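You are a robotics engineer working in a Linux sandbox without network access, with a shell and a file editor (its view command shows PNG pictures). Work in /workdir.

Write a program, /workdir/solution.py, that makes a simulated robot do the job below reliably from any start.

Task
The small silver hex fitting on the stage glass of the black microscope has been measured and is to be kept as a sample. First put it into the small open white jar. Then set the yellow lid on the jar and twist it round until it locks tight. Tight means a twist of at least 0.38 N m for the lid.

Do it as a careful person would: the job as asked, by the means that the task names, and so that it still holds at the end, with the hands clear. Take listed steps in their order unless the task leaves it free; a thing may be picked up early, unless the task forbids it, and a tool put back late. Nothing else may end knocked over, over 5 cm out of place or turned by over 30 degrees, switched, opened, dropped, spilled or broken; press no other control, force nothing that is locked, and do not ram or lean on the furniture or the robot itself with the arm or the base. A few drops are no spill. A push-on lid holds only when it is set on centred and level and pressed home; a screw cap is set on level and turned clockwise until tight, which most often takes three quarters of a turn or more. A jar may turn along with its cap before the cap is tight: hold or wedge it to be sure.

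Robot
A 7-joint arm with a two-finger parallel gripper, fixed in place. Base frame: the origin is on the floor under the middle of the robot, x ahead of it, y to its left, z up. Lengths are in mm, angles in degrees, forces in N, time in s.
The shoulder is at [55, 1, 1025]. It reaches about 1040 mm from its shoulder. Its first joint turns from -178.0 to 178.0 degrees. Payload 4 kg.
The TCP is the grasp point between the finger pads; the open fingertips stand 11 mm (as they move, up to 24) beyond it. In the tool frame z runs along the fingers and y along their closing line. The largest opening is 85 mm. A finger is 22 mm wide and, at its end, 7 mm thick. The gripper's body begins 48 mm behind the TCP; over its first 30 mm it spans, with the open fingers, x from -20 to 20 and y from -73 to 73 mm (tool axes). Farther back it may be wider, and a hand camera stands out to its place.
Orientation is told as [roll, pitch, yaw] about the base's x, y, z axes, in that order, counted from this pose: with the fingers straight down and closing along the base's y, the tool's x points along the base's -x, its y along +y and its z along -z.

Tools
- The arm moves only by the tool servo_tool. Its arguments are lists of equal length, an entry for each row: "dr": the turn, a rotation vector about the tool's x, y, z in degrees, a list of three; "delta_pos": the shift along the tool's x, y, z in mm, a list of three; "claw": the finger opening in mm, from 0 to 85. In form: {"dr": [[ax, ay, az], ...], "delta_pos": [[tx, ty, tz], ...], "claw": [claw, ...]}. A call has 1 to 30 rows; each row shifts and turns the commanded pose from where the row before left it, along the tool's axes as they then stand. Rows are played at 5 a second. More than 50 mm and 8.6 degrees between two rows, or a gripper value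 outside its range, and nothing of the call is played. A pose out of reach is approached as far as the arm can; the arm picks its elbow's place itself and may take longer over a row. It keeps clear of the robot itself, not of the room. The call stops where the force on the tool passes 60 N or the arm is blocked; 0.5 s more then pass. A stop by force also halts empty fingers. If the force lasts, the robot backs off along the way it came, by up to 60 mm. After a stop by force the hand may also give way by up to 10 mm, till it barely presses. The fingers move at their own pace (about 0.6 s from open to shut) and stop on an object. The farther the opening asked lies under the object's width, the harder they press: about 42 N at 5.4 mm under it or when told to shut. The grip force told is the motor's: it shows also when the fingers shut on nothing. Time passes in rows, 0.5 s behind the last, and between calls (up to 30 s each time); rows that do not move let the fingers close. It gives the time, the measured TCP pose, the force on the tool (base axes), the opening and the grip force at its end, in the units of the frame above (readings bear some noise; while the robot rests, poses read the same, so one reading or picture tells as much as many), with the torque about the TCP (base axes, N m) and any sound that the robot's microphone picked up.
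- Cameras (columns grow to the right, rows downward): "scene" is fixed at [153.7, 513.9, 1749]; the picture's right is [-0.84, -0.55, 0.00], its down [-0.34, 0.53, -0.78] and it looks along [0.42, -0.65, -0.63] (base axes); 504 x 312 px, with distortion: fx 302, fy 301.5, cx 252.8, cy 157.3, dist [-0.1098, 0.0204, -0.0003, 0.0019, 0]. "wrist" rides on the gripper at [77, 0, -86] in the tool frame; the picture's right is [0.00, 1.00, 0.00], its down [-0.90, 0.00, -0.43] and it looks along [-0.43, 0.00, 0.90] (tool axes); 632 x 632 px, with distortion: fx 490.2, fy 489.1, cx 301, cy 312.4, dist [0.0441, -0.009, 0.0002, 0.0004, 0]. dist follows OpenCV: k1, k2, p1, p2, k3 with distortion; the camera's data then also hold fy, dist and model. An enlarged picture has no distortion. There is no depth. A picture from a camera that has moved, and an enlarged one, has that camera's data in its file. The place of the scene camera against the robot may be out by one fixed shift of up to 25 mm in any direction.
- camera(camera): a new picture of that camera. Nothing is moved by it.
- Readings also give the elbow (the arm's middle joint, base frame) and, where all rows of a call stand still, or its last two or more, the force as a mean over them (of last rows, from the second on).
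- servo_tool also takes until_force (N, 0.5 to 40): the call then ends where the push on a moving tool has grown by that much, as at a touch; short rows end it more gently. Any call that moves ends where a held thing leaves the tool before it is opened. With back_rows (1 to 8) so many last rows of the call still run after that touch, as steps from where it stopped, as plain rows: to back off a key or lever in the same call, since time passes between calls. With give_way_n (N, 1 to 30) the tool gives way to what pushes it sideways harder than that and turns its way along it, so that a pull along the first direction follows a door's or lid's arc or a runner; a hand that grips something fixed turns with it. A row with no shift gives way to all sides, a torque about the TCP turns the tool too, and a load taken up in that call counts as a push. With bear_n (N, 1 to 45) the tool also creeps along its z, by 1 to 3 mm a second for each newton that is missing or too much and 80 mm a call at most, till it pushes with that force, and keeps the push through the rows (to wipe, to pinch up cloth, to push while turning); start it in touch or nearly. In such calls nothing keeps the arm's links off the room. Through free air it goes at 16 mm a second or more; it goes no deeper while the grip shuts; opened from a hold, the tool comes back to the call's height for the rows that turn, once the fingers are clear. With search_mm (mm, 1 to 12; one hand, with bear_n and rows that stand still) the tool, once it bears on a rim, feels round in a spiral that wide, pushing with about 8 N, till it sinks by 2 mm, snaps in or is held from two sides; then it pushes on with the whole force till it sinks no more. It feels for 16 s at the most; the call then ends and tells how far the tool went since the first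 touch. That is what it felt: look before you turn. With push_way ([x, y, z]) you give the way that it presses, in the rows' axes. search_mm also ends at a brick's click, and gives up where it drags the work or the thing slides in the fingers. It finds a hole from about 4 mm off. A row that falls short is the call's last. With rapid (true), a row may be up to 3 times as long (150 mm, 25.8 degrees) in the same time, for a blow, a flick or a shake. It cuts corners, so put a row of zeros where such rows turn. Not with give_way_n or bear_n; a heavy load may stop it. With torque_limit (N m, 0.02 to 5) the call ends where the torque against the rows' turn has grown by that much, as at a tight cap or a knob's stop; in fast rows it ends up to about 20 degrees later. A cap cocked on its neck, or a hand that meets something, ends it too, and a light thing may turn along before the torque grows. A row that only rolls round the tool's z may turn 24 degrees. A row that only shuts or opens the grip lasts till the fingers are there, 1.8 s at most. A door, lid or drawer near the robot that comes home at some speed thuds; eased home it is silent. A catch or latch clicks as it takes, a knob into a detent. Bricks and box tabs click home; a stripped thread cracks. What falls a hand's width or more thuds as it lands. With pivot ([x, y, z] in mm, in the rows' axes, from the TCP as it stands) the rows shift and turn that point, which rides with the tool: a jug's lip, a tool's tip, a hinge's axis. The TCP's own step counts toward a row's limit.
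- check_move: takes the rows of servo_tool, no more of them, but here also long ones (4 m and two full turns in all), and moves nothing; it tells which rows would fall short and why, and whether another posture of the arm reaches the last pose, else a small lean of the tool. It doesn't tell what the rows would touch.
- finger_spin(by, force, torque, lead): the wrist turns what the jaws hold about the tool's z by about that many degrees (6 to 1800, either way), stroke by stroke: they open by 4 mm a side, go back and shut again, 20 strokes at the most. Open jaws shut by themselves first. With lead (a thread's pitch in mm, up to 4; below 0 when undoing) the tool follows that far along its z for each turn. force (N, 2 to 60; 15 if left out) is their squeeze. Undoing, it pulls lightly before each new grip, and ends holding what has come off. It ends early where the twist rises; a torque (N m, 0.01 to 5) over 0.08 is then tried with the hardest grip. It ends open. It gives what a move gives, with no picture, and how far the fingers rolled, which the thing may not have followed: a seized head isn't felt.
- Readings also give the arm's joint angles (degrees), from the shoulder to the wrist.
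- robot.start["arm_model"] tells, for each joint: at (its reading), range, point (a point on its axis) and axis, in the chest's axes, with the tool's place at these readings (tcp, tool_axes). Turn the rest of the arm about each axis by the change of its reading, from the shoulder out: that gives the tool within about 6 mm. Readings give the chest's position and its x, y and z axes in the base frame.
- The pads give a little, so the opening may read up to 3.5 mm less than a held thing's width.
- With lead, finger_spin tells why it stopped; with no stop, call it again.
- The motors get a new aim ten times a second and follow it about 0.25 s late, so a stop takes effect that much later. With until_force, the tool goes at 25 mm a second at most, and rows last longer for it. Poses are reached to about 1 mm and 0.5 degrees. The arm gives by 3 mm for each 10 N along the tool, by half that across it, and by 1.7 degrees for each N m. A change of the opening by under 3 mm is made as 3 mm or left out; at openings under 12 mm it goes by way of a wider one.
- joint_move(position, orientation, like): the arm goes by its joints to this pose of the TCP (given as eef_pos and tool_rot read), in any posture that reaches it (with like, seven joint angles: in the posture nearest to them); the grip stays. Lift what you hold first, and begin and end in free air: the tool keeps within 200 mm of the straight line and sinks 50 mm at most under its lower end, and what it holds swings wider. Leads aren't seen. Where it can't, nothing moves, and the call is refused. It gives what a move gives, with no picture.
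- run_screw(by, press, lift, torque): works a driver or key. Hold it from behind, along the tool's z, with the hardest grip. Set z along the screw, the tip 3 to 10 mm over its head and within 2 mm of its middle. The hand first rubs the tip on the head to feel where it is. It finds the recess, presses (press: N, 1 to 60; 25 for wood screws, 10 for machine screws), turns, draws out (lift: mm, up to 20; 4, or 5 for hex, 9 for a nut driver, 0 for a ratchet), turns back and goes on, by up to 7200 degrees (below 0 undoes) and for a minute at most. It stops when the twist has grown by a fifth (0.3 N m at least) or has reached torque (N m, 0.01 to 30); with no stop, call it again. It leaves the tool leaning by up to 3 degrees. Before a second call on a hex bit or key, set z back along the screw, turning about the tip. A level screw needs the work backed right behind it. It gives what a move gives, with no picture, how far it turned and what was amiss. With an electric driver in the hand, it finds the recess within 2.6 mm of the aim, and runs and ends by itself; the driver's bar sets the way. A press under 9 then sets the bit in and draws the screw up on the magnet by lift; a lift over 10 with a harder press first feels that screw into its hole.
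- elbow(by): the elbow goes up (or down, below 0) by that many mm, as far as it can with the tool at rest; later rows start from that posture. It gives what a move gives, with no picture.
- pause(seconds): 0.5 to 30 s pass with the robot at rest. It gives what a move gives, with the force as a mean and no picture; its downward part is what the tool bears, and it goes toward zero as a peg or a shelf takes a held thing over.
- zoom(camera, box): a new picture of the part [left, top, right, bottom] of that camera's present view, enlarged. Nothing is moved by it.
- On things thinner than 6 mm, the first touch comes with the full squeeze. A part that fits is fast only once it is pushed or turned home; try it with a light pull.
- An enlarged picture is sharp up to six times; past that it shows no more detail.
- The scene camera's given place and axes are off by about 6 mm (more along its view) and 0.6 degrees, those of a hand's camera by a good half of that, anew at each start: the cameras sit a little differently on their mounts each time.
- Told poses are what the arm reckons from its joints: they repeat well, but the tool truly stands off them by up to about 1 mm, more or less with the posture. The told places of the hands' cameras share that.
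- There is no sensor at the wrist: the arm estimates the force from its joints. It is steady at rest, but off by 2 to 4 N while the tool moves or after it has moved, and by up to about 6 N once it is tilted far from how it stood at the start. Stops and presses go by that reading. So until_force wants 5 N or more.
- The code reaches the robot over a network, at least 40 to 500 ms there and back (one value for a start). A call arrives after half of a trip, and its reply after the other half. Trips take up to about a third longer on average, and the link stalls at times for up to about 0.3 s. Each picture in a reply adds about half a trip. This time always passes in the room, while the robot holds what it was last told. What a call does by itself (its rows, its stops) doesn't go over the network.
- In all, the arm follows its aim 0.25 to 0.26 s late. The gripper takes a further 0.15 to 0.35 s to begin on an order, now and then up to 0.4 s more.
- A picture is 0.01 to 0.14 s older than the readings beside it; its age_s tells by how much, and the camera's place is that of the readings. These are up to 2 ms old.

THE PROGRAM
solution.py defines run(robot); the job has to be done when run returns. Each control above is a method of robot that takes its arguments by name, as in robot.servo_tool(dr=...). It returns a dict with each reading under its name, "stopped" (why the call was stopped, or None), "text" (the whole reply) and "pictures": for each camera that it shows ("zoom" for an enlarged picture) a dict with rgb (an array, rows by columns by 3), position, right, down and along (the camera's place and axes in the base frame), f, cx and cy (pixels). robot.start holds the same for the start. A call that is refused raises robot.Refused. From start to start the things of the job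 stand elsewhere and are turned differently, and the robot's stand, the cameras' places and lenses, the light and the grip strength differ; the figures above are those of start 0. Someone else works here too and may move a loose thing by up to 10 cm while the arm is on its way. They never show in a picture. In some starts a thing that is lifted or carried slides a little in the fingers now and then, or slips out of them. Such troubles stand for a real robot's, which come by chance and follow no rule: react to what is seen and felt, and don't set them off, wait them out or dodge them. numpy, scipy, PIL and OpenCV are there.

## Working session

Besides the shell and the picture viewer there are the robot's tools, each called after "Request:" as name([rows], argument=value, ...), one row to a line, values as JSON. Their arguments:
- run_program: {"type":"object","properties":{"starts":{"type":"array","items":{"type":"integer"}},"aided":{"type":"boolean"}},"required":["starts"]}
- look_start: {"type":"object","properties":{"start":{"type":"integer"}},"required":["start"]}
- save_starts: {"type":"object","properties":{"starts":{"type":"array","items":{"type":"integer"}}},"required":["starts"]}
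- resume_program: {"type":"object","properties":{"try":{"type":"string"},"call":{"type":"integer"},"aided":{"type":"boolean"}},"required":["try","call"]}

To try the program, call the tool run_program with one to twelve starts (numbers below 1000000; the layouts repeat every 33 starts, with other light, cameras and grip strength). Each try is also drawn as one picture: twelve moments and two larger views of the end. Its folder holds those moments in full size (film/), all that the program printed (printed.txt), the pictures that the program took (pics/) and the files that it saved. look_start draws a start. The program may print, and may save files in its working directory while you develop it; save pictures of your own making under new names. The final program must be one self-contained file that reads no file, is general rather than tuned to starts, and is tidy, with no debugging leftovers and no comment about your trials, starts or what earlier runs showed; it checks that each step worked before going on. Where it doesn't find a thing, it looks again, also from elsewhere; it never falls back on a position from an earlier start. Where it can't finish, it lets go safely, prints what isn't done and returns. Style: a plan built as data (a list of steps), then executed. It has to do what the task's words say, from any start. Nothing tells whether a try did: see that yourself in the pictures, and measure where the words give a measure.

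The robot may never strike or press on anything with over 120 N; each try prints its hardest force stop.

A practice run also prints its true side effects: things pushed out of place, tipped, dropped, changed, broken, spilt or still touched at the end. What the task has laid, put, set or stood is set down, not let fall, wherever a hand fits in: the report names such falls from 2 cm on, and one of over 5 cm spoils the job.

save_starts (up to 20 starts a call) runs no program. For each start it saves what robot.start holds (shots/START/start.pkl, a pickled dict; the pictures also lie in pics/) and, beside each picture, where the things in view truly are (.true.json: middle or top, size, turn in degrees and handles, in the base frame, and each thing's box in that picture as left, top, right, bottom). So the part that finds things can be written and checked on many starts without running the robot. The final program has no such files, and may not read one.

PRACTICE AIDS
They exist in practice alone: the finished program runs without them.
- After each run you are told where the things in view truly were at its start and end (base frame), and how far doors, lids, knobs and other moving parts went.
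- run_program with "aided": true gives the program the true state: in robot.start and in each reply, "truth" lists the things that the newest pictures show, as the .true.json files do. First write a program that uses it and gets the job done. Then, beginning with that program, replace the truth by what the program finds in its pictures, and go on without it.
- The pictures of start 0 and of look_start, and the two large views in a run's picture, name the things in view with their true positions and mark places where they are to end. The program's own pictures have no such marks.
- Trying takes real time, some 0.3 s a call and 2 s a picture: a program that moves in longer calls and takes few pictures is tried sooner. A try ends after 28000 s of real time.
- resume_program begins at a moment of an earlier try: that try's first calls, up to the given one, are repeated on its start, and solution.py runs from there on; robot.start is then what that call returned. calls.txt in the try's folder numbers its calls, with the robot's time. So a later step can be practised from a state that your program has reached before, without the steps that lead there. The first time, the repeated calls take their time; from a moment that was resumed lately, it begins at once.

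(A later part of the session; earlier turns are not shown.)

Request:
run_program(starts=[100,103,106,109,112,115,118,121,124,127,130,131])

```text
start 100: the program ran to its end; ended at 365 s after 195 calls; force stops 0; side effects: none; picture: runs/090_start100/film.png
truly, at the start (base frame, mm): hex fitting middle [609.0, 312.0, 1155.0], turned 68.0 degrees; yellow-lidded specimen jar middle [350.0, 303.0, 943.0], turned -173.0 degrees; measuring microscope front feed screw middle [556.0, 114.0, 1062.0], turned to 0.0 degrees (shut -3600.0, open 3600.0); measuring microscope power button middle [795.0, -39.0, 955.0], slid to -0.0 (shut 0.0, open 3.0); measuring microscope lamp dial middle [446.0, 248.0, 978.0], turned to 180.0 degrees (shut 0.0, open 180.0); measuring microscope stage middle [630.0, 275.0, 1114.0], slid to 0.0 (shut -20.0, open 20.0); measuring microscope cross slide middle [629.0, 275.0, 1062.0], slid to 0.0 (shut -20.0, open 20.0)
truly, at the end (base frame, mm): yellow-lidded specimen jar middle [348.0, 306.0, 943.0], turned -45.0 degrees; lid middle [348.0, 306.0, 968.0], turned -127.0 degrees; measuring microscope lamp dial middle [446.0, 248.0, 978.0], turned to 180.0 degrees (shut 0.0, open 180.0); measuring microscope front feed screw middle [556.0, 114.0, 1062.0], turned to 0.0 degrees (shut -3600.0, open 3600.0); measuring microscope cross slide middle [629.0, 275.0, 1062.0], slid to 0.0 (shut -20.0, open 20.0); measuring microscope stage middle [630.0, 275.0, 1114.0], slid to 0.0 (shut -20.0, open 20.0); instrument case middle [476.0, 603.0, 944.0], turned -45.0 degrees
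truly, parts that move: measuring microscope front feed screw turns from -3600 (shut) to 3600 (open) degrees: 0 at the start, 0 to 0 on the way, 0 at the end; measuring microscope power button slides from 0 (shut) to 3 (open) mm: -0 at the start, -0 to -0 on the way, -0 at the end; measuring microscope lamp dial turns from 0 (shut) to 180 (open) degrees: 180 at the start, 180 to 180 on the way, 180 at the end; measuring microscope stage slides from -20 (shut) to 20 (open) mm: 0 at the start, 0 to 0 on the way, 0 at the end; measuring microscope cross slide slides from -20 (shut) to 20 (open) mm: 0 at the start, 0 to 0 on the way, 0 at the end; measuring microscope head slides from 0 (shut) to 40 (open) mm: 10 at the start, 10 to 10 on the way, 10 at the end; measuring microscope side feed screw turns from -3600 (shut) to 3600 (open) degrees: 0 at the start, 0 to 0 on the way, 0 at the end; fourth counter unit shallow drawer slides from 0 (shut) to 394 (open) mm: 0 at the start, 0 to 0 on the way, 0 at the end
The lid bore a twist of 0.45 N m.
The lid bore a twist of 0.56 N m.
The lid bore a twist of 0.58 N m.
The fitting is in the jar and the lid is tight.

start 103: the program ran to its end; ended at 339 s after 196 calls; force stops 0; side effects: none; picture: runs/090_start103/film.png
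truly, at the start (base frame, mm): hex fitting middle [743.0, -209.0, 1155.0], turned -68.0 degrees; yellow-lidded specimen jar middle [738.0, 131.0, 943.0], turned -35.0 degrees; measuring microscope lamp dial middle [591.0, -140.0, 978.0], turned to 180.0 degrees (shut 0.0, open 180.0); lid middle [550.0, 256.0, 921.0], turned -90.0 degrees; measuring microscope front feed screw middle [574.0, -313.0, 1062.0], turned to 0.0 degrees (shut -3600.0, open 3600.0)
truly, at the end (base frame, mm): yellow-lidded specimen jar middle [738.0, 133.0, 943.0], turned 92.0 degrees; lid middle [738.0, 133.0, 968.0], turned 145.0 degrees; instrument case middle [900.0, 176.0, 944.0], turned -90.0 degrees; instrument case middle [850.0, 376.0, 927.0], turned -93.0 degrees; measuring microscope cross slide middle [739.0, -250.0, 1062.0], slid to 0.0 (shut -20.0, open 20.0); measuring microscope stage middle [740.0, -251.0, 1114.0], slid to 0.0 (shut -20.0, open 20.0); micrometer case middle [650.0, 456.0, 926.0], turned -90.0 degrees; measuring microscope front feed screw middle [574.0, -313.0, 1062.0], turned to 0.0 degrees (shut -3600.0, open 3600.0)
truly, parts that move: measuring microscope lamp dial turns from 0 (shut) to 180 (open) degrees: 180 at the start, 180 to 180 on the way, 180 at the end; measuring microscope front feed screw turns from -3600 (shut) to 3600 (open) degrees: 0 at the start, 0 to 0 on the way, 0 at the end; measuring microscope head slides from 0 (shut) to 40 (open) mm: 10 at the start, 10 to 10 on the way, 10 at the end; measuring microscope stage slides from -20 (shut) to 20 (open) mm: 0 at the start, 0 to 0 on the way, 0 at the end; measuring microscope cross slide slides from -20 (shut) to 20 (open) mm: 0 at the start, 0 to 0 on the way, 0 at the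 end; third counter unit shallow drawer slides from 0 (shut) to 394 (open) mm: 0 at the start, 0 to 0 on the way, 0 at the end; measuring microscope side feed screw turns from -3600 (shut) to 3600 (open) degrees: 0 at the start, 0 to 0 on the way, 0 at the end; fourth counter unit shallow drawer slides from 0 (shut) to 394 (open) mm: 0 at the start, 0 to 0 on the way, 0 at the end
The lid bore a twist of 0.46 N m.
The lid bore a twist of 0.57 N m.
The lid bore a twist of 0.53 N m.
The fitting is in the jar and the lid is tight.

start 106: the program ran to its end; ended at 347 s after 206 calls; force stops 0; side effects: none; picture: runs/090_start106/film.png
truly, at the start (base frame, mm): hex fitting middle [639.0, 37.0, 1155.0], turned -128.0 degrees; yellow-lidded specimen jar middle [409.0, 467.0, 943.0], turned 63.0 degrees; measuring microscope lamp dial middle [441.0, 160.0, 978.0], turned to 180.0 degrees (shut 0.0, open 180.0); measuring microscope stage middle [590.0, 49.0, 1114.0], slid to 0.0 (shut -20.0, open 20.0); measuring microscope front feed screw middle [424.0, -13.0, 1062.0], turned to 0.0 degrees (shut -3600.0, open 3600.0); measuring microscope cross slide middle [589.0, 50.0, 1062.0], slid to 0.0 (shut -20.0, open 20.0); lid middle [495.0, 470.0, 921.0], turned -90.0 degrees; third counter unit shallow drawer middle [530.0, 405.0, 766.0], slid to 0.0 (shut 0.0, open 394.0); measuring microscope head middle [635.0, 50.0, 1423.0], slid to 10.0 (shut 0.0, open 40.0)
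truly, at the end (base frame, mm): yellow-lidded specimen jar middle [410.0, 466.0, 943.0], turned -135.0 degrees; lid middle [410.0, 466.0, 968.0], turned -154.0 degrees; micrometer case middle [595.0, 670.0, 926.0], turned -90.0 degrees; outside micrometer middle [595.0, 665.0, 935.0], turned -90.0 degrees
truly, parts that move: measuring microscope lamp dial turns from 0 (shut) to 180 (open) degrees: 180 at the start, 180 to 180 on the way, 180 at the end; measuring microscope stage slides from -20 (shut) to 20 (open) mm: 0 at the start, 0 to 0 on the way, 0 at the end; measuring microscope front feed screw turns from -3600 (shut) to 3600 (open) degrees: 0 at the start, 0 to 0 on the way, 0 at the end; measuring microscope cross slide slides from -20 (shut) to 20 (open) mm: 0 at the start, 0 to 0 on the way, 0 at the end; third counter unit shallow drawer slides from 0 (shut) to 394 (open) mm: 0 at the start, 0 to 0 on the way, 0 at the end; measuring microscope head slides from 0 (shut) to 40 (open) mm: 10 at the start, 10 to 10 on the way, 10 at the end; measuring microscope side feed screw turns from -3600 (shut) to 3600 (open) degrees: 0 at the start, 0 to 0 on the way, 0 at the end; measuring microscope focus screw turns from 0 (shut) to 1440 (open) degrees: 360 at the start, 360 to 360 on the way, 360 at the end
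The lid bore a twist of 0.39 N m.
The lid bore a twist of 0.53 N m.
The lid bore a twist of 0.46 N m.
The lid bore a twist of 0.56 N m.
The fitting is in the jar and the lid is tight.

start 109: the program ran to its end; ended at 337 s after 197 calls; force stops 0; side effects: none; picture: runs/090_start109/film.png
truly, at the start (base frame, mm): hex fitting middle [686.0, -268.0, 1155.0], turned 59.0 degrees; yellow-lidded specimen jar middle [660.0, 69.0, 943.0], turned 118.0 degrees; measuring microscope lamp dial middle [541.0, -140.0, 978.0], turned to 180.0 degrees (shut 0.0, open 180.0); lid middle [566.0, 170.0, 921.0], turned -90.0 degrees; measuring microscope stage middle [690.0, -251.0, 1114.0], slid to 0.0 (shut -20.0, open 20.0); measuring microscope cross slide middle [689.0, -250.0, 1062.0], slid to 0.0 (shut -20.0, open 20.0)
truly, at the end (base frame, mm): yellow-lidded specimen jar middle [660.0, 70.0, 943.0], turned -85.0 degrees; lid middle [660.0, 70.0, 968.0], turned 177.0 degrees; measuring microscope lamp dial middle [541.0, -140.0, 978.0], turned to 180.0 degrees (shut 0.0, open 180.0); measuring microscope cross slide middle [689.0, -250.0, 1062.0], slid to 0.0 (shut -20.0, open 20.0); measuring microscope stage middle [690.0, -251.0, 1114.0], slid to 0.0 (shut -20.0, open 20.0); third counter unit shallow drawer middle [630.0, 105.0, 766.0], slid to 0.0 (shut 0.0, open 394.0); instrument case middle [916.0, 90.0, 944.0], turned -90.0 degrees; micrometer case middle [666.0, 370.0, 926.0], turned -90.0 degrees; outside micrometer middle [666.0, 365.0, 935.0], turned -90.0 degrees; instrument case middle [866.0, 290.0, 927.0], turned -93.0 degrees; measuring microscope front feed screw middle [524.0, -313.0, 1062.0], turned to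 0.0 degrees (shut -3600.0, open 3600.0)
truly, parts that move: measuring microscope lamp dial turns from 0 (shut) to 180 (open) degrees: 180 at the start, 180 to 180 on the way, 180 at the end; measuring microscope stage slides from -20 (shut) to 20 (open) mm: 0 at the start, 0 to 0 on the way, 0 at the end; measuring microscope cross slide slides from -20 (shut) to 20 (open) mm: 0 at the start, 0 to 0 on the way, 0 at the end; measuring microscope head slides from 0 (shut) to 40 (open) mm: 10 at the start, 10 to 10 on the way, 10 at the end; measuring microscope front feed screw turns from -3600 (shut) to 3600 (open) degrees: 0 at the start, 0 to 0 on the way, 0 at the end; third counter unit shallow drawer slides from 0 (shut) to 394 (open) mm: 0 at the start, 0 to 0 on the way, 0 at the end; digital indicator data button slides from 0 (shut) to 3 (open) mm: -0 at the start, -0 to -0 on the way, -0 at the end; measuring microscope side feed screw turns from -3600 (shut) to 3600 (open) degrees: 0 at the start, 0 to 0 on the way, 0 at the end
put the fitting into the jar: the jar is not where it was
The lid bore a twist of 0.45 N m.
The lid bore a twist of 0.56 N m.
The lid bore a twist of 0.58 N m.
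The fitting is in the jar and the lid is tight.

start 112: the program ran to its end; ended at 343 s after 187 calls; force stops 0; side effects: none; picture: runs/090_start112/film.png
truly, at the start (base frame, mm): hex fitting middle [693.0, -195.0, 1155.0], turned -36.0 degrees; yellow-lidded specimen jar middle [531.0, 225.0, 943.0], turned -70.0 degrees; lid middle [627.0, 170.0, 921.0], turned -90.0 degrees; measuring microscope lamp dial middle [591.0, -140.0, 978.0], turned to 180.0 degrees (shut 0.0, open 180.0); third counter unit shallow drawer middle [680.0, 105.0, 766.0], slid to 0.0 (shut 0.0, open 394.0); measuring microscope front feed screw middle [574.0, -313.0, 1062.0], turned to 0.0 degrees (shut -3600.0, open 3600.0); micrometer case middle [727.0, 370.0, 926.0], turned -90.0 degrees; outside micrometer middle [727.0, 365.0, 935.0], turned -90.0 degrees; measuring microscope stage middle [740.0, -251.0, 1114.0], slid to 0.0 (shut -20.0, open 20.0); measuring microscope cross slide middle [739.0, -250.0, 1062.0], slid to 0.0 (shut -20.0, open 20.0)
truly, at the end (base frame, mm): yellow-lidded specimen jar middle [529.0, 224.0, 943.0], turned 82.0 degrees; lid middle [529.0, 224.0, 968.0], turned 130.0 degrees; outside micrometer middle [727.0, 365.0, 935.0], turned -90.0 degrees; micrometer case middle [727.0, 370.0, 926.0], turned -90.0 degrees; measuring microscope lamp dial middle [591.0, -140.0, 978.0], turned to 180.0 degrees (shut 0.0, open 180.0)
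truly, parts that move: measuring microscope lamp dial turns from 0 (shut) to 180 (open) degrees: 180 at the start, 180 to 180 on the way, 180 at the end; third counter unit shallow drawer slides from 0 (shut) to 394 (open) mm: 0 at the start, 0 to 0 on the way, 0 at the end; measuring microscope front feed screw turns from -3600 (shut) to 3600 (open) degrees: 0 at the start, 0 to 0 on the way, 0 at the end; measuring microscope stage slides from -20 (shut) to 20 (open) mm: 0 at the start, 0 to 0 on the way, 0 at the end; measuring microscope cross slide slides from -20 (shut) to 20 (open) mm: 0 at the start, 0 to 0 on the way, 0 at the end; measuring microscope head slides from 0 (shut) to 40 (open) mm: 10 at the start, 10 to 10 on the way, 10 at the end; measuring microscope side feed screw turns from -3600 (shut) to 3600 (open) degrees: 0 at the start, 0 to 0 on the way, 0 at the end; fourth counter unit shallow drawer slides from 0 (shut) to 394 (open) mm: 0 at the start, 0 to 0 on the way, 0 at the end
make room round the jar: the jar is not where it was
The lid bore a twist of 0.52 N m.
The lid bore a twist of 0.52 N m.
The lid bore a twist of 0.57 N m.
The fitting is in the jar and the lid is tight.

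start 115: the program ran to its end; ended at 404 s after 236 calls; force stops 0; side effects: none; picture: runs/090_start115/film.png
truly, at the start (base frame, mm): hex fitting middle [776.0, -229.0, 1155.0], turned -167.0 degrees; yellow-lidded specimen jar middle [764.0, -36.0, 943.0], turned -128.0 degrees; measuring microscope lamp dial middle [591.0, -140.0, 978.0], turned to 180.0 degrees (shut 0.0, open 180.0); lid middle [587.0, 170.0, 921.0], turned -90.0 degrees; measuring microscope front feed screw middle [574.0, -313.0, 1062.0], turned to 0.0 degrees (shut -3600.0, open 3600.0); measuring microscope stage middle [740.0, -251.0, 1114.0], slid to 0.0 (shut -20.0, open 20.0)
truly, at the end (base frame, mm): yellow-lidded specimen jar middle [763.0, -30.0, 943.0], turned -53.0 degrees; lid middle [763.0, -30.0, 968.0], turned 140.0 degrees; instrument case middle [937.0, 90.0, 944.0], turned -90.0 degrees; measuring microscope lamp dial middle [591.0, -140.0, 978.0], turned to 180.0 degrees (shut 0.0, open 180.0); measuring microscope cross slide middle [739.0, -250.0, 1062.0], slid to 0.0 (shut -20.0, open 20.0); measuring microscope stage middle [740.0, -251.0, 1114.0], slid to 0.0 (shut -20.0, open 20.0); measuring microscope front feed screw middle [574.0, -313.0, 1062.0], turned to 0.0 degrees (shut -3600.0, open 3600.0)
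truly, parts that move: measuring microscope lamp dial turns from 0 (shut) to 180 (open) degrees: 180 at the start, 180 to 180 on the way, 180 at the end; measuring microscope front feed screw turns from -3600 (shut) to 3600 (open) degrees: 0 at the start, 0 to 0 on the way, 0 at the end; measuring microscope stage slides from -20 (shut) to 20 (open) mm: 0 at the start, 0 to 0 on the way, 0 at the end; measuring microscope head slides from 0 (shut) to 40 (open) mm: 10 at the start, 10 to 10 on the way, 10 at the end; measuring microscope cross slide slides from -20 (shut) to 20 (open) mm: 0 at the start, 0 to 0 on the way, 0 at the end; third counter unit shallow drawer slides from 0 (shut) to 394 (open) mm: 0 at the start, 0 to 0 on the way, 0 at the end; measuring microscope side feed screw turns from -3600 (shut) to 3600 (open) degrees: 0 at the start, 0 to 0 on the way, 0 at the end; fourth counter unit shallow drawer slides from 0 (shut) to 394 (open) mm: 0 at the start, 0 to 0 on the way, 0 at the end
make room round the jar: the jar is not where it was
put the fitting into the jar: the jar is not where it was
The lid bore a twist of 0.47 N m.
The lid bore a twist of 0.51 N m.
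The lid bore a twist of 0.49 N m.
The fitting is in the jar and the lid is tight.

start 118: the program ran to its end; ended at 389 s after 226 calls; force stops 0; side effects: none; picture: runs/090_start118/film.png
truly, at the start (base frame, mm): hex fitting middle [473.0, -764.0, 1155.0], turned 77.0 degrees; yellow-lidded specimen jar middle [535.0, -526.0, 943.0], turned 138.0 degrees; lid middle [580.0, -269.0, 921.0], turned -135.0 degrees
truly, at the end (base frame, mm): yellow-lidded specimen jar middle [545.0, -515.0, 943.0], turned -95.0 degrees; lid middle [545.0, -515.0, 968.0], turned 160.0 degrees; measuring microscope lamp dial middle [425.0, -552.0, 978.0], turned to 180.0 degrees (shut 0.0, open 180.0); instrument case middle [771.0, -573.0, 944.0], turned -135.0 degrees; measuring microscope cross slide middle [452.0, -735.0, 1062.0], slid to 0.0 (shut -20.0, open 20.0); measuring microscope stage middle [452.0, -736.0, 1114.0], slid to 0.0 (shut -20.0, open 20.0); measuring microscope front feed screw middle [291.0, -662.0, 1062.0], turned to 0.0 degrees (shut -3600.0, open 3600.0); micrometer case middle [792.0, -198.0, 926.0], turned -135.0 degrees
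truly, parts that move: measuring microscope lamp dial turns from 0 (shut) to 180 (open) degrees: 180 at the start, 180 to 180 on the way, 180 at the end; third counter unit shallow drawer slides from 0 (shut) to 394 (open) mm: 0 at the start, 0 to 0 on the way, 0 at the end; measuring microscope cross slide slides from -20 (shut) to 20 (open) mm: 0 at the start, 0 to 0 on the way, 0 at the end; measuring microscope stage slides from -20 (shut) to 20 (open) mm: 0 at the start, 0 to 0 on the way, 0 at the end; measuring microscope front feed screw turns from -3600 (shut) to 3600 (open) degrees: 0 at the start, 0 to 0 on the way, 0 at the end; measuring microscope head slides from 0 (shut) to 40 (open) mm: 10 at the start, 10 to 10 on the way, 10 at the end; measuring microscope side feed screw turns from -3600 (shut) to 3600 (open) degrees: 0 at the start, 0 to 0 on the way, 0 at the end; fourth counter unit shallow drawer slides from 0 (shut) to 394 (open) mm: 0 at the start, 0 to 0 on the way, 0 at the end
put the fitting into the jar: the jar is not where it was
The lid bore a twist of 0.53 N m.
The lid bore a twist of 0.51 N m.
The lid bore a twist of 0.51 N m.
The fitting is in the jar and the lid is tight.

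start 121: the program ran to its end; ended at 422 s after 223 calls; force stops 0; side effects: none; picture: runs/090_start121/film.png
truly, at the start (base frame, mm): hex fitting middle [507.0, 450.0, 1155.0], turned -92.0 degrees; yellow-lidded specimen jar middle [214.0, 570.0, 943.0], turned -121.0 degrees; measuring microscope front feed screw middle [513.0, 324.0, 1062.0], turned to 0.0 degrees (shut -3600.0, open 3600.0); measuring microscope lamp dial middle [340.0, 341.0, 978.0], turned to 180.0 degrees (shut 0.0, open 180.0)
truly, at the end (base frame, mm): yellow-lidded specimen jar middle [194.0, 571.0, 943.0], turned 84.0 degrees; lid middle [194.0, 571.0, 968.0], turned 172.0 degrees; instrument case middle [107.0, 614.0, 944.0], turned 0.0 degrees; measuring microscope cross slide middle [450.0, 489.0, 1062.0], slid to 0.0 (shut -20.0, open 20.0); measuring microscope stage middle [451.0, 490.0, 1114.0], slid to 0.0 (shut -20.0, open 20.0); instrument case middle [-90.0, 563.0, 927.0], turned -3.0 degrees; measuring microscope front feed screw middle [513.0, 324.0, 1062.0], turned to 0.0 degrees (shut -3600.0, open 3600.0); micrometer case middle [-170.0, 363.0, 926.0], turned 0.0 degrees; outside micrometer middle [-165.0, 363.0, 935.0], turned 0.0 degrees; measuring microscope head middle [450.0, 535.0, 1423.0], slid to 10.0 (shut 0.0, open 40.0)
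truly, parts that move: measuring microscope front feed screw turns from -3600 (shut) to 3600 (open) degrees: 0 at the start, 0 to 0 on the way, 0 at the end; measuring microscope lamp dial turns from 0 (shut) to 180 (open) degrees: 180 at the start, 180 to 180 on the way, 180 at the end; measuring microscope head slides from 0 (shut) to 40 (open) mm: 10 at the start, 10 to 10 on the way, 10 at the end; measuring microscope stage slides from -20 (shut) to 20 (open) mm: 0 at the start, 0 to 0 on the way, 0 at the end; measuring microscope cross slide slides from -20 (shut) to 20 (open) mm: 0 at the start, 0 to 0 on the way, 0 at the end; third counter unit shallow drawer slides from 0 (shut) to 394 (open) mm: 0 at the start, 0 to 0 on the way, 0 at the end; measuring microscope side feed screw turns from -3600 (shut) to 3600 (open) degrees: 0 at the start, 0 to 0 on the way, 0 at the end; fourth counter unit shallow drawer slides from 0 (shut) to 394 (open) mm: 0 at the start, 0 to 0 on the way, 0 at the end
make room round the jar: the jar is not where it was
The lid bore a twist of 0.47 N m.
The lid bore a twist of 0.57 N m.
The lid bore a twist of 0.54 N m.
The fitting is in the jar and the lid is tight.

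start 124: the program ran to its end; ended at 417 s after 218 calls; force stops 0; side effects: none; picture: runs/090_start124/film.png
truly, at the start (base frame, mm): hex fitting middle [342.0, -761.0, 1155.0], turned -101.0 degrees; yellow-lidded specimen jar middle [389.0, -481.0, 943.0], turned 94.0 degrees; lid middle [496.0, -282.0, 921.0], turned -135.0 degrees
truly, at the end (base frame, mm): yellow-lidded specimen jar middle [392.0, -471.0, 943.0], turned 175.0 degrees; lid middle [392.0, -471.0, 968.0], turned 134.0 degrees; measuring microscope lamp dial middle [283.0, -552.0, 978.0], turned to 180.0 degrees (shut 0.0, open 180.0); measuring microscope stage middle [311.0, -736.0, 1114.0], slid to 0.0 (shut -20.0, open 20.0); measuring microscope cross slide middle [310.0, -735.0, 1062.0], slid to 0.0 (shut -20.0, open 20.0); measuring microscope front feed screw middle [149.0, -662.0, 1062.0], turned to 0.0 degrees (shut -3600.0, open 3600.0); instrument case middle [687.0, -586.0, 944.0], turned -135.0 degrees; micrometer case middle [708.0, -211.0, 926.0], turned -135.0 degrees
truly, parts that move: measuring microscope front feed screw turns from -3600 (shut) to 3600 (open) degrees: 0 at the start, 0 to 0 on the way, 0 at the end; measuring microscope lamp dial turns from 0 (shut) to 180 (open) degrees: 180 at the start, 180 to 180 on the way, 180 at the end; third counter unit shallow drawer slides from 0 (shut) to 394 (open) mm: 0 at the start, 0 to 0 on the way, 0 at the end; measuring microscope cross slide slides from -20 (shut) to 20 (open) mm: 0 at the start, 0 to 0 on the way, 0 at the end; measuring microscope stage slides from -20 (shut) to 20 (open) mm: 0 at the start, 0 to 0 on the way, 0 at the end; measuring microscope head slides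 from 0 (shut) to 40 (open) mm: 10 at the start, 10 to 10 on the way, 10 at the end; measuring microscope side feed screw turns from -3600 (shut) to 3600 (open) degrees: 0 at the start, 0 to 0 on the way, 0 at the end; fourth counter unit shallow drawer slides from 0 (shut) to 394 (open) mm: 0 at the start, 0 to 0 on the way, 0 at the end
put the fitting into the jar: the jar is not where it was
The lid bore a twist of 0.44 N m.
The lid bore a twist of 0.42 N m.
The lid bore a twist of 0.54 N m.
The fitting is in the jar and the lid is tight.

start 127: the program ran to its end; ended at 317 s after 176 calls; force stops 0; side effects: none; picture: runs/090_start127/film.png
truly, at the start (base frame, mm): hex fitting middle [703.0, -147.0, 1155.0], turned -53.0 degrees; yellow-lidded specimen jar middle [631.0, 134.0, 943.0], turned 81.0 degrees; measuring microscope lamp dial middle [591.0, -90.0, 978.0], turned to 180.0 degrees (shut 0.0, open 180.0); lid middle [573.0, 220.0, 921.0], turned -90.0 degrees; measuring microscope front feed screw middle [574.0, -263.0, 1062.0], turned to 0.0 degrees (shut -3600.0, open 3600.0); measuring microscope stage middle [740.0, -201.0, 1114.0], slid to 0.0 (shut -20.0, open 20.0); measuring microscope cross slide middle [739.0, -200.0, 1062.0], slid to 0.0 (shut -20.0, open 20.0); third counter unit shallow drawer middle [680.0, 155.0, 766.0], slid to 0.0 (shut 0.0, open 394.0)
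truly, at the end (base frame, mm): yellow-lidded specimen jar middle [632.0, 135.0, 943.0], turned -166.0 degrees; lid middle [632.0, 135.0, 968.0], turned 130.0 degrees; measuring microscope cross slide middle [739.0, -200.0, 1062.0], slid to 0.0 (shut -20.0, open 20.0); measuring microscope stage middle [740.0, -201.0, 1114.0], slid to 0.0 (shut -20.0, open 20.0); instrument case middle [923.0, 140.0, 944.0], turned -90.0 degrees; micrometer case middle [673.0, 420.0, 926.0], turned -90.0 degrees; outside micrometer middle [673.0, 415.0, 935.0], turned -90.0 degrees; measuring microscope front feed screw middle [574.0, -263.0, 1062.0], turned to 0.0 degrees (shut -3600.0, open 3600.0)
truly, parts that move: measuring microscope lamp dial turns from 0 (shut) to 180 (open) degrees: 180 at the start, 180 to 180 on the way, 180 at the end; measuring microscope front feed screw turns from -3600 (shut) to 3600 (open) degrees: 0 at the start, 0 to 0 on the way, 0 at the end; measuring microscope stage slides from -20 (shut) to 20 (open) mm: 0 at the start, 0 to 0 on the way, 0 at the end; measuring microscope cross slide slides from -20 (shut) to 20 (open) mm: 0 at the start, 0 to 0 on the way, 0 at the end; third counter unit shallow drawer slides from 0 (shut) to 394 (open) mm: 0 at the start, 0 to 0 on the way, 0 at the end; measuring microscope head slides from 0 (shut) to 40 (open) mm: 10 at the start, 10 to 10 on the way, 10 at the end; measuring microscope side feed screw turns from -3600 (shut) to 3600 (open) degrees: 0 at the start, 0 to 0 on the way, 0 at the end; fourth counter unit shallow drawer slides from 0 (shut) to 394 (open) mm: 0 at the start, 0 to 0 on the way, 0 at the end
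The lid bore a twist of 0.49 N m.
The lid bore a twist of 0.52 N m.
The lid bore a twist of 0.54 N m.
The fitting is in the jar and the lid is tight.

start 130: the program ran to its end; ended at 322 s after 172 calls; force stops 0; side effects: none; picture: runs/090_start130/film.png
truly, at the start (base frame, mm): hex fitting middle [620.0, -166.0, 1155.0], turned -71.0 degrees; yellow-lidded specimen jar middle [469.0, 227.0, 943.0], turned 124.0 degrees; measuring microscope lamp dial middle [491.0, -90.0, 978.0], turned to 180.0 degrees (shut 0.0, open 180.0); measuring microscope stage middle [640.0, -201.0, 1114.0], slid to 0.0 (shut -20.0, open 20.0); measuring microscope front feed screw middle [474.0, -263.0, 1062.0], turned to 0.0 degrees (shut -3600.0, open 3600.0); measuring microscope cross slide middle [639.0, -200.0, 1062.0], slid to 0.0 (shut -20.0, open 20.0); measuring microscope head middle [685.0, -200.0, 1423.0], slid to 10.0 (shut 0.0, open 40.0); fourth counter unit shallow drawer middle [580.0, -310.0, 765.0], slid to 0.0 (shut 0.0, open 394.0); third counter unit shallow drawer middle [580.0, 155.0, 766.0], slid to 0.0 (shut 0.0, open 394.0)
truly, at the end (base frame, mm): yellow-lidded specimen jar middle [469.0, 226.0, 943.0], turned -94.0 degrees; lid middle [469.0, 226.0, 968.0], turned 167.0 degrees; third counter unit shallow drawer middle [580.0, 155.0, 766.0], slid to 0.0 (shut 0.0, open 394.0); micrometer case middle [550.0, 525.0, 926.0], turned -90.0 degrees; instrument case middle [800.0, 245.0, 944.0], turned -90.0 degrees; outside micrometer middle [550.0, 520.0, 935.0], turned -90.0 degrees; instrument case middle [749.0, 445.0, 927.0], turned -92.0 degrees; measuring microscope cross slide middle [639.0, -200.0,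 1062.0], slid to 0.0 (shut -20.0, open 20.0); measuring microscope stage middle [640.0, -201.0, 1114.0], slid to 0.0 (shut -20.0, open 20.0)
truly, parts that move: measuring microscope lamp dial turns from 0 (shut) to 180 (open) degrees: 180 at the start, 180 to 180 on the way, 180 at the end; measuring microscope stage slides from -20 (shut) to 20 (open) mm: 0 at the start, 0 to 0 on the way, 0 at the end; measuring microscope front feed screw turns from -3600 (shut) to 3600 (open) degrees: 0 at the start, 0 to 0 on the way, 0 at the end; measuring microscope cross slide slides from -20 (shut) to 20 (open) mm: 0 at the start, 0 to 0 on the way, 0 at the end; measuring microscope head slides from 0 (shut) to 40 (open) mm: 10 at the start, 10 to 10 on the way, 10 at the end; fourth counter unit shallow drawer slides from 0 (shut) to 394 (open) mm: 0 at the start, 0 to 0 on the way, 0 at the end; third counter unit shallow drawer slides from 0 (shut) to 394 (open) mm: 0 at the start, 0 to 0 on the way, 0 at the end; digital indicator data button slides from 0 (shut) to 3 (open) mm: -0 at the start, -0 to -0 on the way, -0 at the end
The lid bore a twist of 0.51 N m.
The lid bore a twist of 0.57 N m.
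The lid bore a twist of 0.58 N m.
The fitting is in the jar and the lid is tight.

start 131: the program ran to its end; ended at 435 s after 218 calls; force stops 0; side effects: none; picture: runs/090_start131/film.png
truly, at the start (base frame, mm): hex fitting middle [642.0, -228.0, 1155.0], turned -146.0 degrees; yellow-lidded specimen jar middle [475.0, 354.0, 943.0], turned -39.0 degrees; measuring microscope lamp dial middle [541.0, -140.0, 978.0], turned to 180.0 degrees (shut 0.0, open 180.0); measuring microscope front feed screw middle [524.0, -313.0, 1062.0], turned to 0.0 degrees (shut -3600.0, open 3600.0); lid middle [500.0, 234.0, 921.0], turned -90.0 degrees; measuring microscope stage middle [690.0, -251.0, 1114.0], slid to 0.0 (shut -20.0, open 20.0); measuring microscope cross slide middle [689.0, -250.0, 1062.0], slid to 0.0 (shut -20.0, open 20.0)
truly, at the end (base frame, mm): yellow-lidded specimen jar middle [478.0, 354.0, 943.0], turned 76.0 degrees; lid middle [478.0, 354.0, 968.0], turned -133.0 degrees; outside micrometer middle [600.0, 429.0, 935.0], turned -90.0 degrees; micrometer case middle [600.0, 434.0, 926.0], turned -90.0 degrees; instrument case middle [800.0, 354.0, 927.0], turned -93.0 degrees; instrument case middle [850.0, 154.0, 944.0], turned -90.0 degrees
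truly, parts that move: measuring microscope lamp dial turns from 0 (shut) to 180 (open) degrees: 180 at the start, 180 to 180 on the way, 180 at the end; measuring microscope front feed screw turns from -3600 (shut) to 3600 (open) degrees: 0 at the start, 0 to 0 on the way, 0 at the end; measuring microscope stage slides from -20 (shut) to 20 (open) mm: 0 at the start, 0 to 0 on the way, 0 at the end; measuring microscope cross slide slides from -20 (shut) to 20 (open) mm: 0 at the start, 0 to 0 on the way, 0 at the end; measuring microscope head slides from 0 (shut) to 40 (open) mm: 10 at the start, 10 to 10 on the way, 10 at the end; third counter unit shallow drawer slides from 0 (shut) to 394 (open) mm: 0 at the start, 0 to 0 on the way, 0 at the end; measuring microscope side feed screw turns from -3600 (shut) to 3600 (open) degrees: 0 at the start, 0 to 0 on the way, 0 at the end
put the fitting into the jar: the jar is not where it was
take the lid: the lid is not where it was
The lid bore a twist of 0.46 N m.
The lid bore a twist of 0.48 N m.
The lid bore a twist of 0.48 N m.
The fitting is in the jar and the lid is tight.
```

```bash
cd /workdir && ls runs | tail -15 && ls runs/090_start100 runs/090_start100/pics && wc -l solution.py
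```

```text
089_start85
089_start88
089_start94
090_start100
090_start103
090_start106
090_start109
090_start112
090_start115
090_start118
090_start121
090_start124
090_start127
090_start130
090_start131
runs/090_start100:
calls.txt
film
film.png
pics
printed.txt
solution.py

runs/090_start100/pics:
000_scene.json
000_scene.png
000_wrist.json
000_wrist.png
005_wrist.json
005_wrist.png
009_wrist.json
009_wrist.png
013_wrist.json
013_wrist.png
016_wrist.json
016_wrist.png
020_wrist.json
020_wrist.png
026_wrist.json
026_wrist.png
030_wrist.json
030_wrist.png
034_wrist.json
034_wrist.png
038_wrist.json
038_wrist.png
043_wrist.json
043_wrist.png
047_wrist.json
047_wrist.png
058_wrist.json
058_wrist.png
066_wrist.json
066_wrist.png
071_wrist.json
071_wrist.png
081_wrist.json
081_wrist.png
084_wrist.json
084_wrist.png
094_wrist.json
094_wrist.png
099_wrist.json
099_wrist.png
107_wrist.json
107_wrist.png
134_wrist.json
134_wrist.png
137_wrist.json
137_wrist.png
150_wrist.json
150_wrist.png
156_wrist.json
156_wrist.png
172_wrist.json
172_wrist.png
175_wrist.json
175_wrist.png
191_wrist.json
191_wrist.png
194_wrist.json
194_wrist.png
210_wrist.json
210_wrist.png
215_wrist.json
215_wrist.png
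218_wrist.json
218_wrist.png
228_wrist.json
228_wrist.png
1571 solution.py
```

```bash
cd /workdir && sed -n 1,420p solution.py
```

```text
"""Put the hex fitting from the microscope's stage glass into the jar and screw the yellow lid on tight.

Lengths are in mm, angles in degrees and forces in N. Everything is found with the cameras. One hand cannot
hold the jar and turn the lid, so for the last twist the jar is wedged between the counter and the front of
the microscope's base, and afterwards it is put back where it stood.
"""
import contextlib
import functools
import itertools
from collections import Counter, namedtuple

import cv2
import numpy as np
from scipy.ndimage import gaussian_filter, map_coordinates
from scipy.optimize import least_squares
from scipy.sparse.csgraph import dijkstra
from scipy.spatial.transform import Rotation

# The workplace and the things, heights above the floor.
COUNTER_Z = 914.0
CLUTTER_Z = COUNTER_Z + 65        # nothing loose on the counter is taller
GLASS_Z, GLASS_HALF = 1140.0, 75.0
BASE_FRONT = -140.0               # from the lens axis to the front of the microscope's base
COUNTER_EDGE = -264.0             # from the lens axis to the counter's front edge
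JAR_R, MOUTH_R, RIM_Z = 28.0, 18.0, COUNTER_Z + 58
LID_R, LID_H, CAPPED_Z = 23.5, 15.0, COUNTER_Z + 62
HEX_R, HEX_H, STUB_R, BORE_R, FITTING_H = 15.0, 11.7, 9.8, 4.7, 30.0
RESTS = {0: FITTING_H / 2, 99: 12.2, 180: FITTING_H / 2}      # how the fitting can rest: tilt, height of its middle

# Where to look for things, in the microscope's frame.
COUNTER_SPOTS = [(-110, 400), (-110, 620), (-140, 260), (90, 420), (-140, 820)]
FITTING_SPOTS = [(0, 0), (-110, 300), (-20, 140), (-200, 80), (-110, 480), (60, 290), (-200, -130)]

# The robot.
MAST, MAST_R = (-50.0, 185.0), 36.0           # the post behind the arm
ARM_R = 80.0
CAMERA, CAMERA_AIM = np.array([77.0, 0.0, -86.0]), np.array([-0.43, 0.0, 0.90])
FINGERTIP = 23.6                  # beyond the TCP when the fingers are shut
GIVE = 0.4                        # about how far the arm gives, mm for each N

# How things are handled.
FITTING_GRIP = 13.0               # from the fitting's middle to where it is taken
HOVER = 5.0                       # how far a thing is lifted straight up before it is drawn away
CAP_GRIP_Z = COUNTER_Z + 69
JAR_GRIP_Z, LIFT = COUNTER_Z + 56.5, 12.0
JAR_TILTS = (30.0, 70.0, 50.0)    # of the hand that carries the jar; the flat ones reach under the stage
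BEFORE_BASE, BESIDE_BASE = 180.0, 220.0
WEDGE_Y, LANE_X = 42.0, -206.0    # between the dial and the feed screw, and the free way there
BARE = (0.0, 420.0)               # up to here no cases lie beside the microscope
THREAD, THREAD_PUSH = 400.0, 14.0             # a turn and a push that run the lid down its thread
EDGE_SIDE = 48.0                  # where the fingers bear on the lid's edge, from straight opposite the base
EDGE_SLOPE = 35.0                 # how their tips slope there
EDGE_FORCE = np.array([-28.0, 9.5, 41.0])     # on the hand while it wedges the jar so, in the microscope's frame
EDGE_WAY = (-2.5, 10.0)           # between where and where they stay on the edge, along its tangent there
EDGE_STROKES = (8.0, 5.0)         # by which they drive it along
TIGHT = 0.38                      # N m
ATTEMPTS = 12

# The microscope and its surroundings in its own frame: x toward the wall, y to the left.
BOXES = np.array([
    (-118, 118, -210, 210, 1080, 1140),       # stage
    (-124, 124, -124, 124, 1005, 1080),       # cross slide
    (-140, 295, -178, 178, 914, 1008),        # base
    (-216, -118, -92, -34, 1032, 1092),       # feed screw
    (-168, -137, 96, 126, 963, 993),          # lamp dial
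    (35, 155, -48, 48, 1310, 1900),           # head
    (148, 285, -75, 75, 1005, 1900),          # column
    (-150, 330, -900, -215, 914, 1200),       # readout
    (60, 330, -900, -150, 1200, 1900),        # monitor
    (300, 900, -2000, 2000, 0, 3000),         # wall
], float)
POSTS = [(42.0, 1260.0, 1293.0), (35.0, 1290.0, 1900.0)]     # ring light and lens: radius, bottom, top

UP = np.array([0.0, 0.0, 1.0])
TOOL_AT_ZERO = np.diag([-1.0, 1.0, -1.0])
Pose = namedtuple("Pose", "p R")
Hold = namedtuple("Hold", "name gap hand thing")


class Setback(Exception):
    """A step did not work this time."""


def unit(v):
    return np.asarray(v, float) / np.linalg.norm(v)


def wrap(degrees, period=360.0):
    return (degrees + period / 2) % period - period / 2


def toward(heading):
    return np.array([np.cos(np.radians(heading)), np.sin(np.radians(heading)), 0.0])


def bearing(v):
    return float(np.degrees(np.arctan2(v[1], v[0])))


def angle(cosine):
    return float(np.degrees(np.arccos(np.clip(cosine, -1, 1))))


def at(p, z):
    return np.array([p[0], p[1], z], float)


def at_level(places, z):
    flat = places.reshape(-1, 2)
    return np.column_stack([flat, np.full(len(flat), z)])


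def apart(p, q):
    return float(np.hypot(p[0] - q[0], p[1] - q[1]))


def turned(degrees):
    """The matrix of a rotation vector."""
    return Rotation.from_rotvec(degrees, degrees=True).as_matrix()


def turn_between(R0, R1):
    """The rotation vector from R0 to R1 in the axes of R0."""
    return Rotation.from_matrix(R0.T @ R1).as_rotvec(degrees=True)


def tool(heading, tilt=0.0):
    """Tool axes with the fingers raised by tilt toward the heading, closing level, the camera on top."""
    ahead, s, c = toward(heading), np.sin(np.radians(tilt)), np.cos(np.radians(tilt))
    x, z = ahead * c + UP * s, ahead * s - UP * c
    return np.column_stack([x, np.cross(z, x), z])


def heading_of(R):
    return bearing(np.cross(UP, R[:, 1]))


def tilt_of(R):
    return angle(-R[2, 2])


def shifted(pose, by):
    return Pose(pose.p + by, pose.R)


def is_near(a, b, distance, degrees):
    return np.linalg.norm(a.p - b.p) < distance and np.linalg.norm(turn_between(a.R, b.R)) < degrees


def between(a, b, step, degrees):
    """Evenly spaced poses on the straight way from a (left out) to b."""
    turn = turn_between(a.R, b.R)
    n = int(max(1, np.ceil(np.linalg.norm(b.p - a.p) / step), np.ceil(np.linalg.norm(turn) / degrees)))
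    return [Pose(a.p + (b.p - a.p) * k / n, a.R @ turned(turn * k / n)) for k in range(1, n + 1)]


def moved_with(hand, then, thing):
    """Where a thing is that lay so when the hand, which has held it since, was at the pose then."""
    turn = hand.R @ then.R.T
    return Pose(hand.p + turn @ (thing.p - then.p), turn @ thing.R)


def standing(hand, thing, place):
    """The pose of the hand that stands the thing in it at this place: upright, or on its head if it is so now."""
    turn = Rotation.align_vectors([UP if thing.R[2, 2] > -0.7 else -UP], [thing.R[:, 2]])[0].as_matrix()
    return Pose(place + turn @ (hand.p - thing.p), turn @ hand.R)


def spun(pose, place, degrees, axis=UP):
    """The pose, turned about this axis through this place."""
    turn = turned(axis * degrees)
    return Pose(place + turn @ (pose.p - place), turn @ pose.R)


def grid(centre, spans, steps):
    axes = [c + np.arange(-span, span + step / 2, step) for c, span, step in zip(centre, spans, steps)]
    return np.stack(np.meshgrid(*axes, indexing="ij"), -1)


def circle(radius, n=48):
    a = np.linspace(0, 2 * np.pi, n, endpoint=False)
    return radius * np.column_stack([np.cos(a), np.sin(a), np.zeros(n)])


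def cheapest_chain(costs, passable):
    """The cheapest chain of passable links from the first node to the last, without the first; or None."""
    passable = functools.cache(passable)
    while True:
        _, before = dijkstra(costs, indices=0, return_predecessors=True)
        chain = [len(costs) - 1]
        while before[chain[0]] >= 0:
            chain.insert(0, before[chain[0]])
        if len(chain) == 1:
            return None
        links = list(zip(chain, chain[1:]))
        blocked = next((link for link in links[-1:] + links if not passable(*link)), None)
        if blocked is None:
            return chain[1:]
        costs[blocked] = np.inf


def cheapest_picks(costs, changes):
    """One column for each row of costs, so that these and the costs of changing column are least; or None."""
    totals = [costs[0]]
    for row in costs[1:]:
        totals.append((totals[-1][:, None] + changes).min(0) + row)
    picks = [totals[-1].argmin()]
    for total in totals[-2::-1]:
        picks.insert(0, (total + changes[:, picks[0]]).argmin())
    return picks if np.isfinite(totals[-1].min()) else None


def box_edges(*spans):
    axes = [np.linspace(lo, hi, int(abs(hi - lo) / 12) + 2) for lo, hi in spans]
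    return [p for p in itertools.product(*axes) if sum(v in span for v, span in zip(p, spans)) >= 2]


def finger_parts(opening):
    """Points on the edges of each finger's pad and links, in the tool frame."""
    half, tip = opening / 2, 24 - opening ** 2 / 560
    parts = [((-11, 11), (half, half + 9), (tip - 40, tip)),
             ((-14, 14), (half + 3, half + 26), (tip - 62, tip - 36)),
             ((-18, 18), (half / 2 + 12, half / 2 + 52), (-80, tip - 62))]
    return [np.array(box_edges(*part)) * (1, side, 1) for part in parts for side in (-1, 1)]


@functools.cache
def hand_points(opening):
    """Points on the outside of the hand, its camera and the wrist, in the tool frame; with no opening, no fingers."""
    camera = [(x, y, z) for x, z in ((77, -115), (88, -109), (99, -103), (93, -93), (87, -84), (66, -95))
              for y in (-14, 0, 14)]
    housings = box_edges((-55, -32), (-20, 20), (-122, -85)) + box_edges((35, 81), (-51, 51), (-167, -140))
    wrist = [circle(38 if z > -250 else 48, 16) + z * UP for z in range(-350, -70, 25)]
    return np.vstack([camera, housings] + wrist + (finger_parts(opening) if opening else []))


class Site:
    """The microscope's frame and the room that it leaves."""

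    def __init__(self, centre, yaw):
        self.origin, self.yaw, self.axes = at(centre, 0), yaw, turned(UP * yaw)

    def local(self, points):
        return (points - self.origin) @ self.axes

    def point(self, x, y, z):
        return self.origin + self.axes @ (x, y, z)

    def below(self, point):
        """The place on the stage or the counter under a point."""
        x, y, z = self.local(point)
        return at(point, GLASS_Z if abs(x) < BOXES[0, 1] and abs(y) < BOXES[0, 3] and z >= GLASS_Z else COUNTER_Z)

    def distance(self, points):
        """How far each point is from the microscope and the mast."""
        p = self.local(points)
        out = np.maximum(BOXES[:, 0::2] - p[..., None, :], p[..., None, :] - BOXES[:, 1::2])
        gaps = [np.linalg.norm(np.maximum(out, 0), axis=-1).min(-1),
                np.linalg.norm(points[..., :2] - MAST, axis=-1) - MAST_R]
        r, z = np.hypot(p[..., 0], p[..., 1]), p[..., 2]
        gaps += [np.hypot(np.maximum(r - radius, 0), z - np.clip(z, lo, hi)) for radius, lo, hi in POSTS]
        return np.min(gaps, axis=0)

    def open_places(self, near, reach, eye):
        """Places round near, on the stage or the counter as that is, where a small thing shows from this eye."""
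        places = at_level(grid(near[:2], (reach, reach), (4, 4)), near[2])
        x, y, _ = self.local(places).T
        places = places[(abs(x) < BOXES[0, 1] - 8) & (abs(y) < BOXES[0, 3] - 8) if near[2] >= GLASS_Z
                        else x > COUNTER_EDGE + 15]
        gaps = self.distance(np.linspace(places + UP * 15, eye, 16))
        return places[(gaps[0] > 12) & (gaps.min(0) > 4)]

    def clearance(self, poses, opening, floor=0.0, things=()):
        """A row each for the microscope, a floor and these loose things: its gap to the hand at each pose."""
        points = np.array([pose.p + hand_points(opening) @ pose.R.T for pose in poses])
        gaps = [self.distance(points), points[..., 2] - floor]
        for thing in things:
            beside = np.linalg.norm((points - thing)[..., :2], axis=-1) - JAR_R
            gaps.append(np.hypot(np.maximum(beside, 0), np.maximum(points[..., 2] - thing[2] - 6, 0)))
        return np.min(gaps, axis=2)


class Kinematics:
    """The arm's geometry, from the model that the robot tells."""

    def __init__(self, start):
        model, chest = start["arm_model"], np.array(start["chest position"])
        self.angles, self.limits = np.array(model["at"]), np.array(model["range"], float)
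        self.points = np.array(model["point"]) + chest
        self.axes = np.array([unit(axis) for axis in model["axis"]])
        self.tcp = Pose(np.array(model["tcp"]) + chest, np.array(model["tool_axes"]).T)
        self.shoulder = at(self.points[0], self.points[1][2])
        self.upper_arm = float(np.linalg.norm(self.points[3] - self.points[1]))
        self.forearm = float(np.linalg.norm(self.points[5] - self.points[3]))
        self.hand_length = float((self.tcp.p - self.points[5]) @ self.tcp.R[:, 2])

    def pose(self, joints):
        R, shift = np.eye(3), np.zeros(3)
        for turn, point in zip(turned(self.axes * (joints - self.angles)[:, None]), self.points):
            shift, R = shift + R @ (point - turn @ point), R @ turn
        return Pose(R @ self.tcp.p + shift, R @ self.tcp.R)

    def wrist(self, pose):
        return pose.p - self.hand_length * pose.R[:, 2] - self.shoulder

    def posture(self, pose):
        """The joint angles that reach the pose with the wrist bent forward and the elbow up, or aside from the mast."""
        wrist, upper, fore = self.wrist(pose), self.upper_arm, self.forearm
        reach, ahead = min(np.linalg.norm(wrist), upper + fore - 1), bearing(wrist)
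        rise = angle((reach ** 2 + upper ** 2 - fore ** 2) / (2 * upper * reach))
        aside = turned(unit(wrist) * np.clip(1.5 * (ahead - 70), 0, 50))
        elbow = aside @ turned(toward(ahead - 90) * rise) @ unit(wrist) * upper
        swing = ahead + wrap(bearing(elbow) - ahead, 180)
        lean = np.degrees(np.arctan2(elbow @ toward(swing), elbow[2]))
        R = turned(UP * swing) @ turned((0, lean, 0))
        forearm = R.T @ unit(wrist - elbow)
        twist, bend = bearing(forearm), angle(forearm[2])
        hand = (R @ turned(UP * twist) @ turned((0, bend, 0))).T @ pose.R
        return np.array([swing, lean, -twist, bend, -bearing(hand[:, 2]), angle(hand[2, 2]), bearing(hand[2])])

    def stages(self, start, end):
        """Postures on the even way from start to end, so close that the tool keeps near straight lines between."""
        path = np.array([self.pose(joints).p for joints in np.linspace(start, end, 13)])
        line = np.linspace(path[0], path[-1], 40)
        stray = np.linalg.norm(path[:, None] - line, axis=-1).min(1).max()
        if stray < 150 and path[:, 2].min() > line[:, 2].min() - 30:
            return [end]
        return self.stages(start, (start + end) / 2) + self.stages((start + end) / 2, end)

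    def links(self, joints):
        """Points along the upper arm and the forearm."""
        R = turned(UP * joints[0]) @ turned((0, joints[1], 0))
        elbow = self.shoulder + self.upper_arm * R[:, 2]
        wrist = elbow + self.forearm * (R @ turned(-UP * joints[2]) @ turned((0, joints[3], 0)))[:, 2]
        return np.vstack([np.linspace(self.shoulder, elbow, 6), np.linspace(elbow, wrist, 9)])

    def ease(self, pose):
        """Up to 1 where the arm holds this pose freely; below 0 where it is stretched, folded or locked straight."""
        wrist, joints = self.wrist(pose), self.posture(pose)
        slack = self.upper_arm + self.forearm - np.linalg.norm(wrist)
        spare = np.minimum(joints - self.limits[:, 0], self.limits[:, 1] - joints).min()
        return min(1, (slack - 8) / 70, (np.hypot(*wrist[:2]) - 90) / 90, (joints[5] - 10) / 25, (spare - 3) / 12)


class Arm:
    """Moves of the tool to poses in the base frame."""

    def __init__(self, robot):
        self.robot, self.reading, self.claw = robot, robot.start, 85.0
        self.kinematics = Kinematics(robot.start)

    @property
    def pose(self):
        turn = Rotation.from_euler("xyz", self.reading["tool_rot"], degrees=True).as_matrix()
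        return Pose(np.array(self.reading["eef_pos"], float), turn @ TOOL_AT_ZERO)

    @property
    def joints(self):
        return np.array(self.reading["joint angles"], float)

    @property
    def force(self):
        return np.array(self.reading.get("mean force", self.reading["wrist_force"]), float)

    @property
    def gap(self):
        return self.reading["finger_gap"]

    @property
    def opening(self):
        return max(1, round(self.gap))

    def rows(self, poses):
        pairs = list(zip([self.pose] + poses, poses))
        return {"dr": [turn_between(a.R, b.R).tolist() for a, b in pairs],
                "delta_pos": [(a.R.T @ (b.p - a.p)).tolist() for a, b in pairs],
                "claw": [float(self.claw)] * len(pairs)}

    def play(self, poses, **options):
        """Play one row for each pose; tells why the arm stopped early, or None."""
        rows = self.rows(poses)
        for first in range(0, len(poses), 30):
            self.reading = self.robot.servo_tool(**{k: v[first:first + 30] for k, v in rows.items()}, **options)
            if self.reading["stopped"]:
                return self.reading["stopped"]
        return None

    def move(self, *goals, step=30.0, **options):
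        """Go straight from goal to goal, with a halt after each long stretch; it is a setback not to arrive."""
        poses = []
        for a, b in zip((self.pose,) + goals, goals):
            poses += between(a, b, step, 7.0) + [b] * int(np.linalg.norm(b.p - a.p) > step)
        stopped = self.play(poses, **options)
        if not stopped and np.linalg.norm(self.pose.p - goals[-1].p) > 6:
            stopped = self.play(between(self.pose, goals[-1], step, 7.0), **options)
        if stopped or np.linalg.norm(self.pose.p - goals[-1].p) > 8:
            raise Setback(f"the arm did not get there ({stopped or 'out of reach'})")

    def settle(self, goal, **options):
        """Go to the goal, and once more if much error is left."""
        self.move(goal, **options)
        if not is_near(self.pose, goal, 1.2, 1):
            self.move(goal, **options)

    def feel(self, by, force=6.0):
        """Creep along this shift; tells whether something was touched."""
        return bool(self.play(between(self.pose, shifted(self.pose, by), 2.0, 7.0), until_force=force))

    def grip(self, opening):
        if opening != self.claw:
            self.claw = opening
            self.play([self.pose])

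    def rest(self):
        self.play([self.pose] * 2)

    def unload(self):
        """Give way to what the tool presses on, so that nothing springs when the fingers open."""
        for _ in range(3):
            if np.linalg.norm(self.force) > 6:
```

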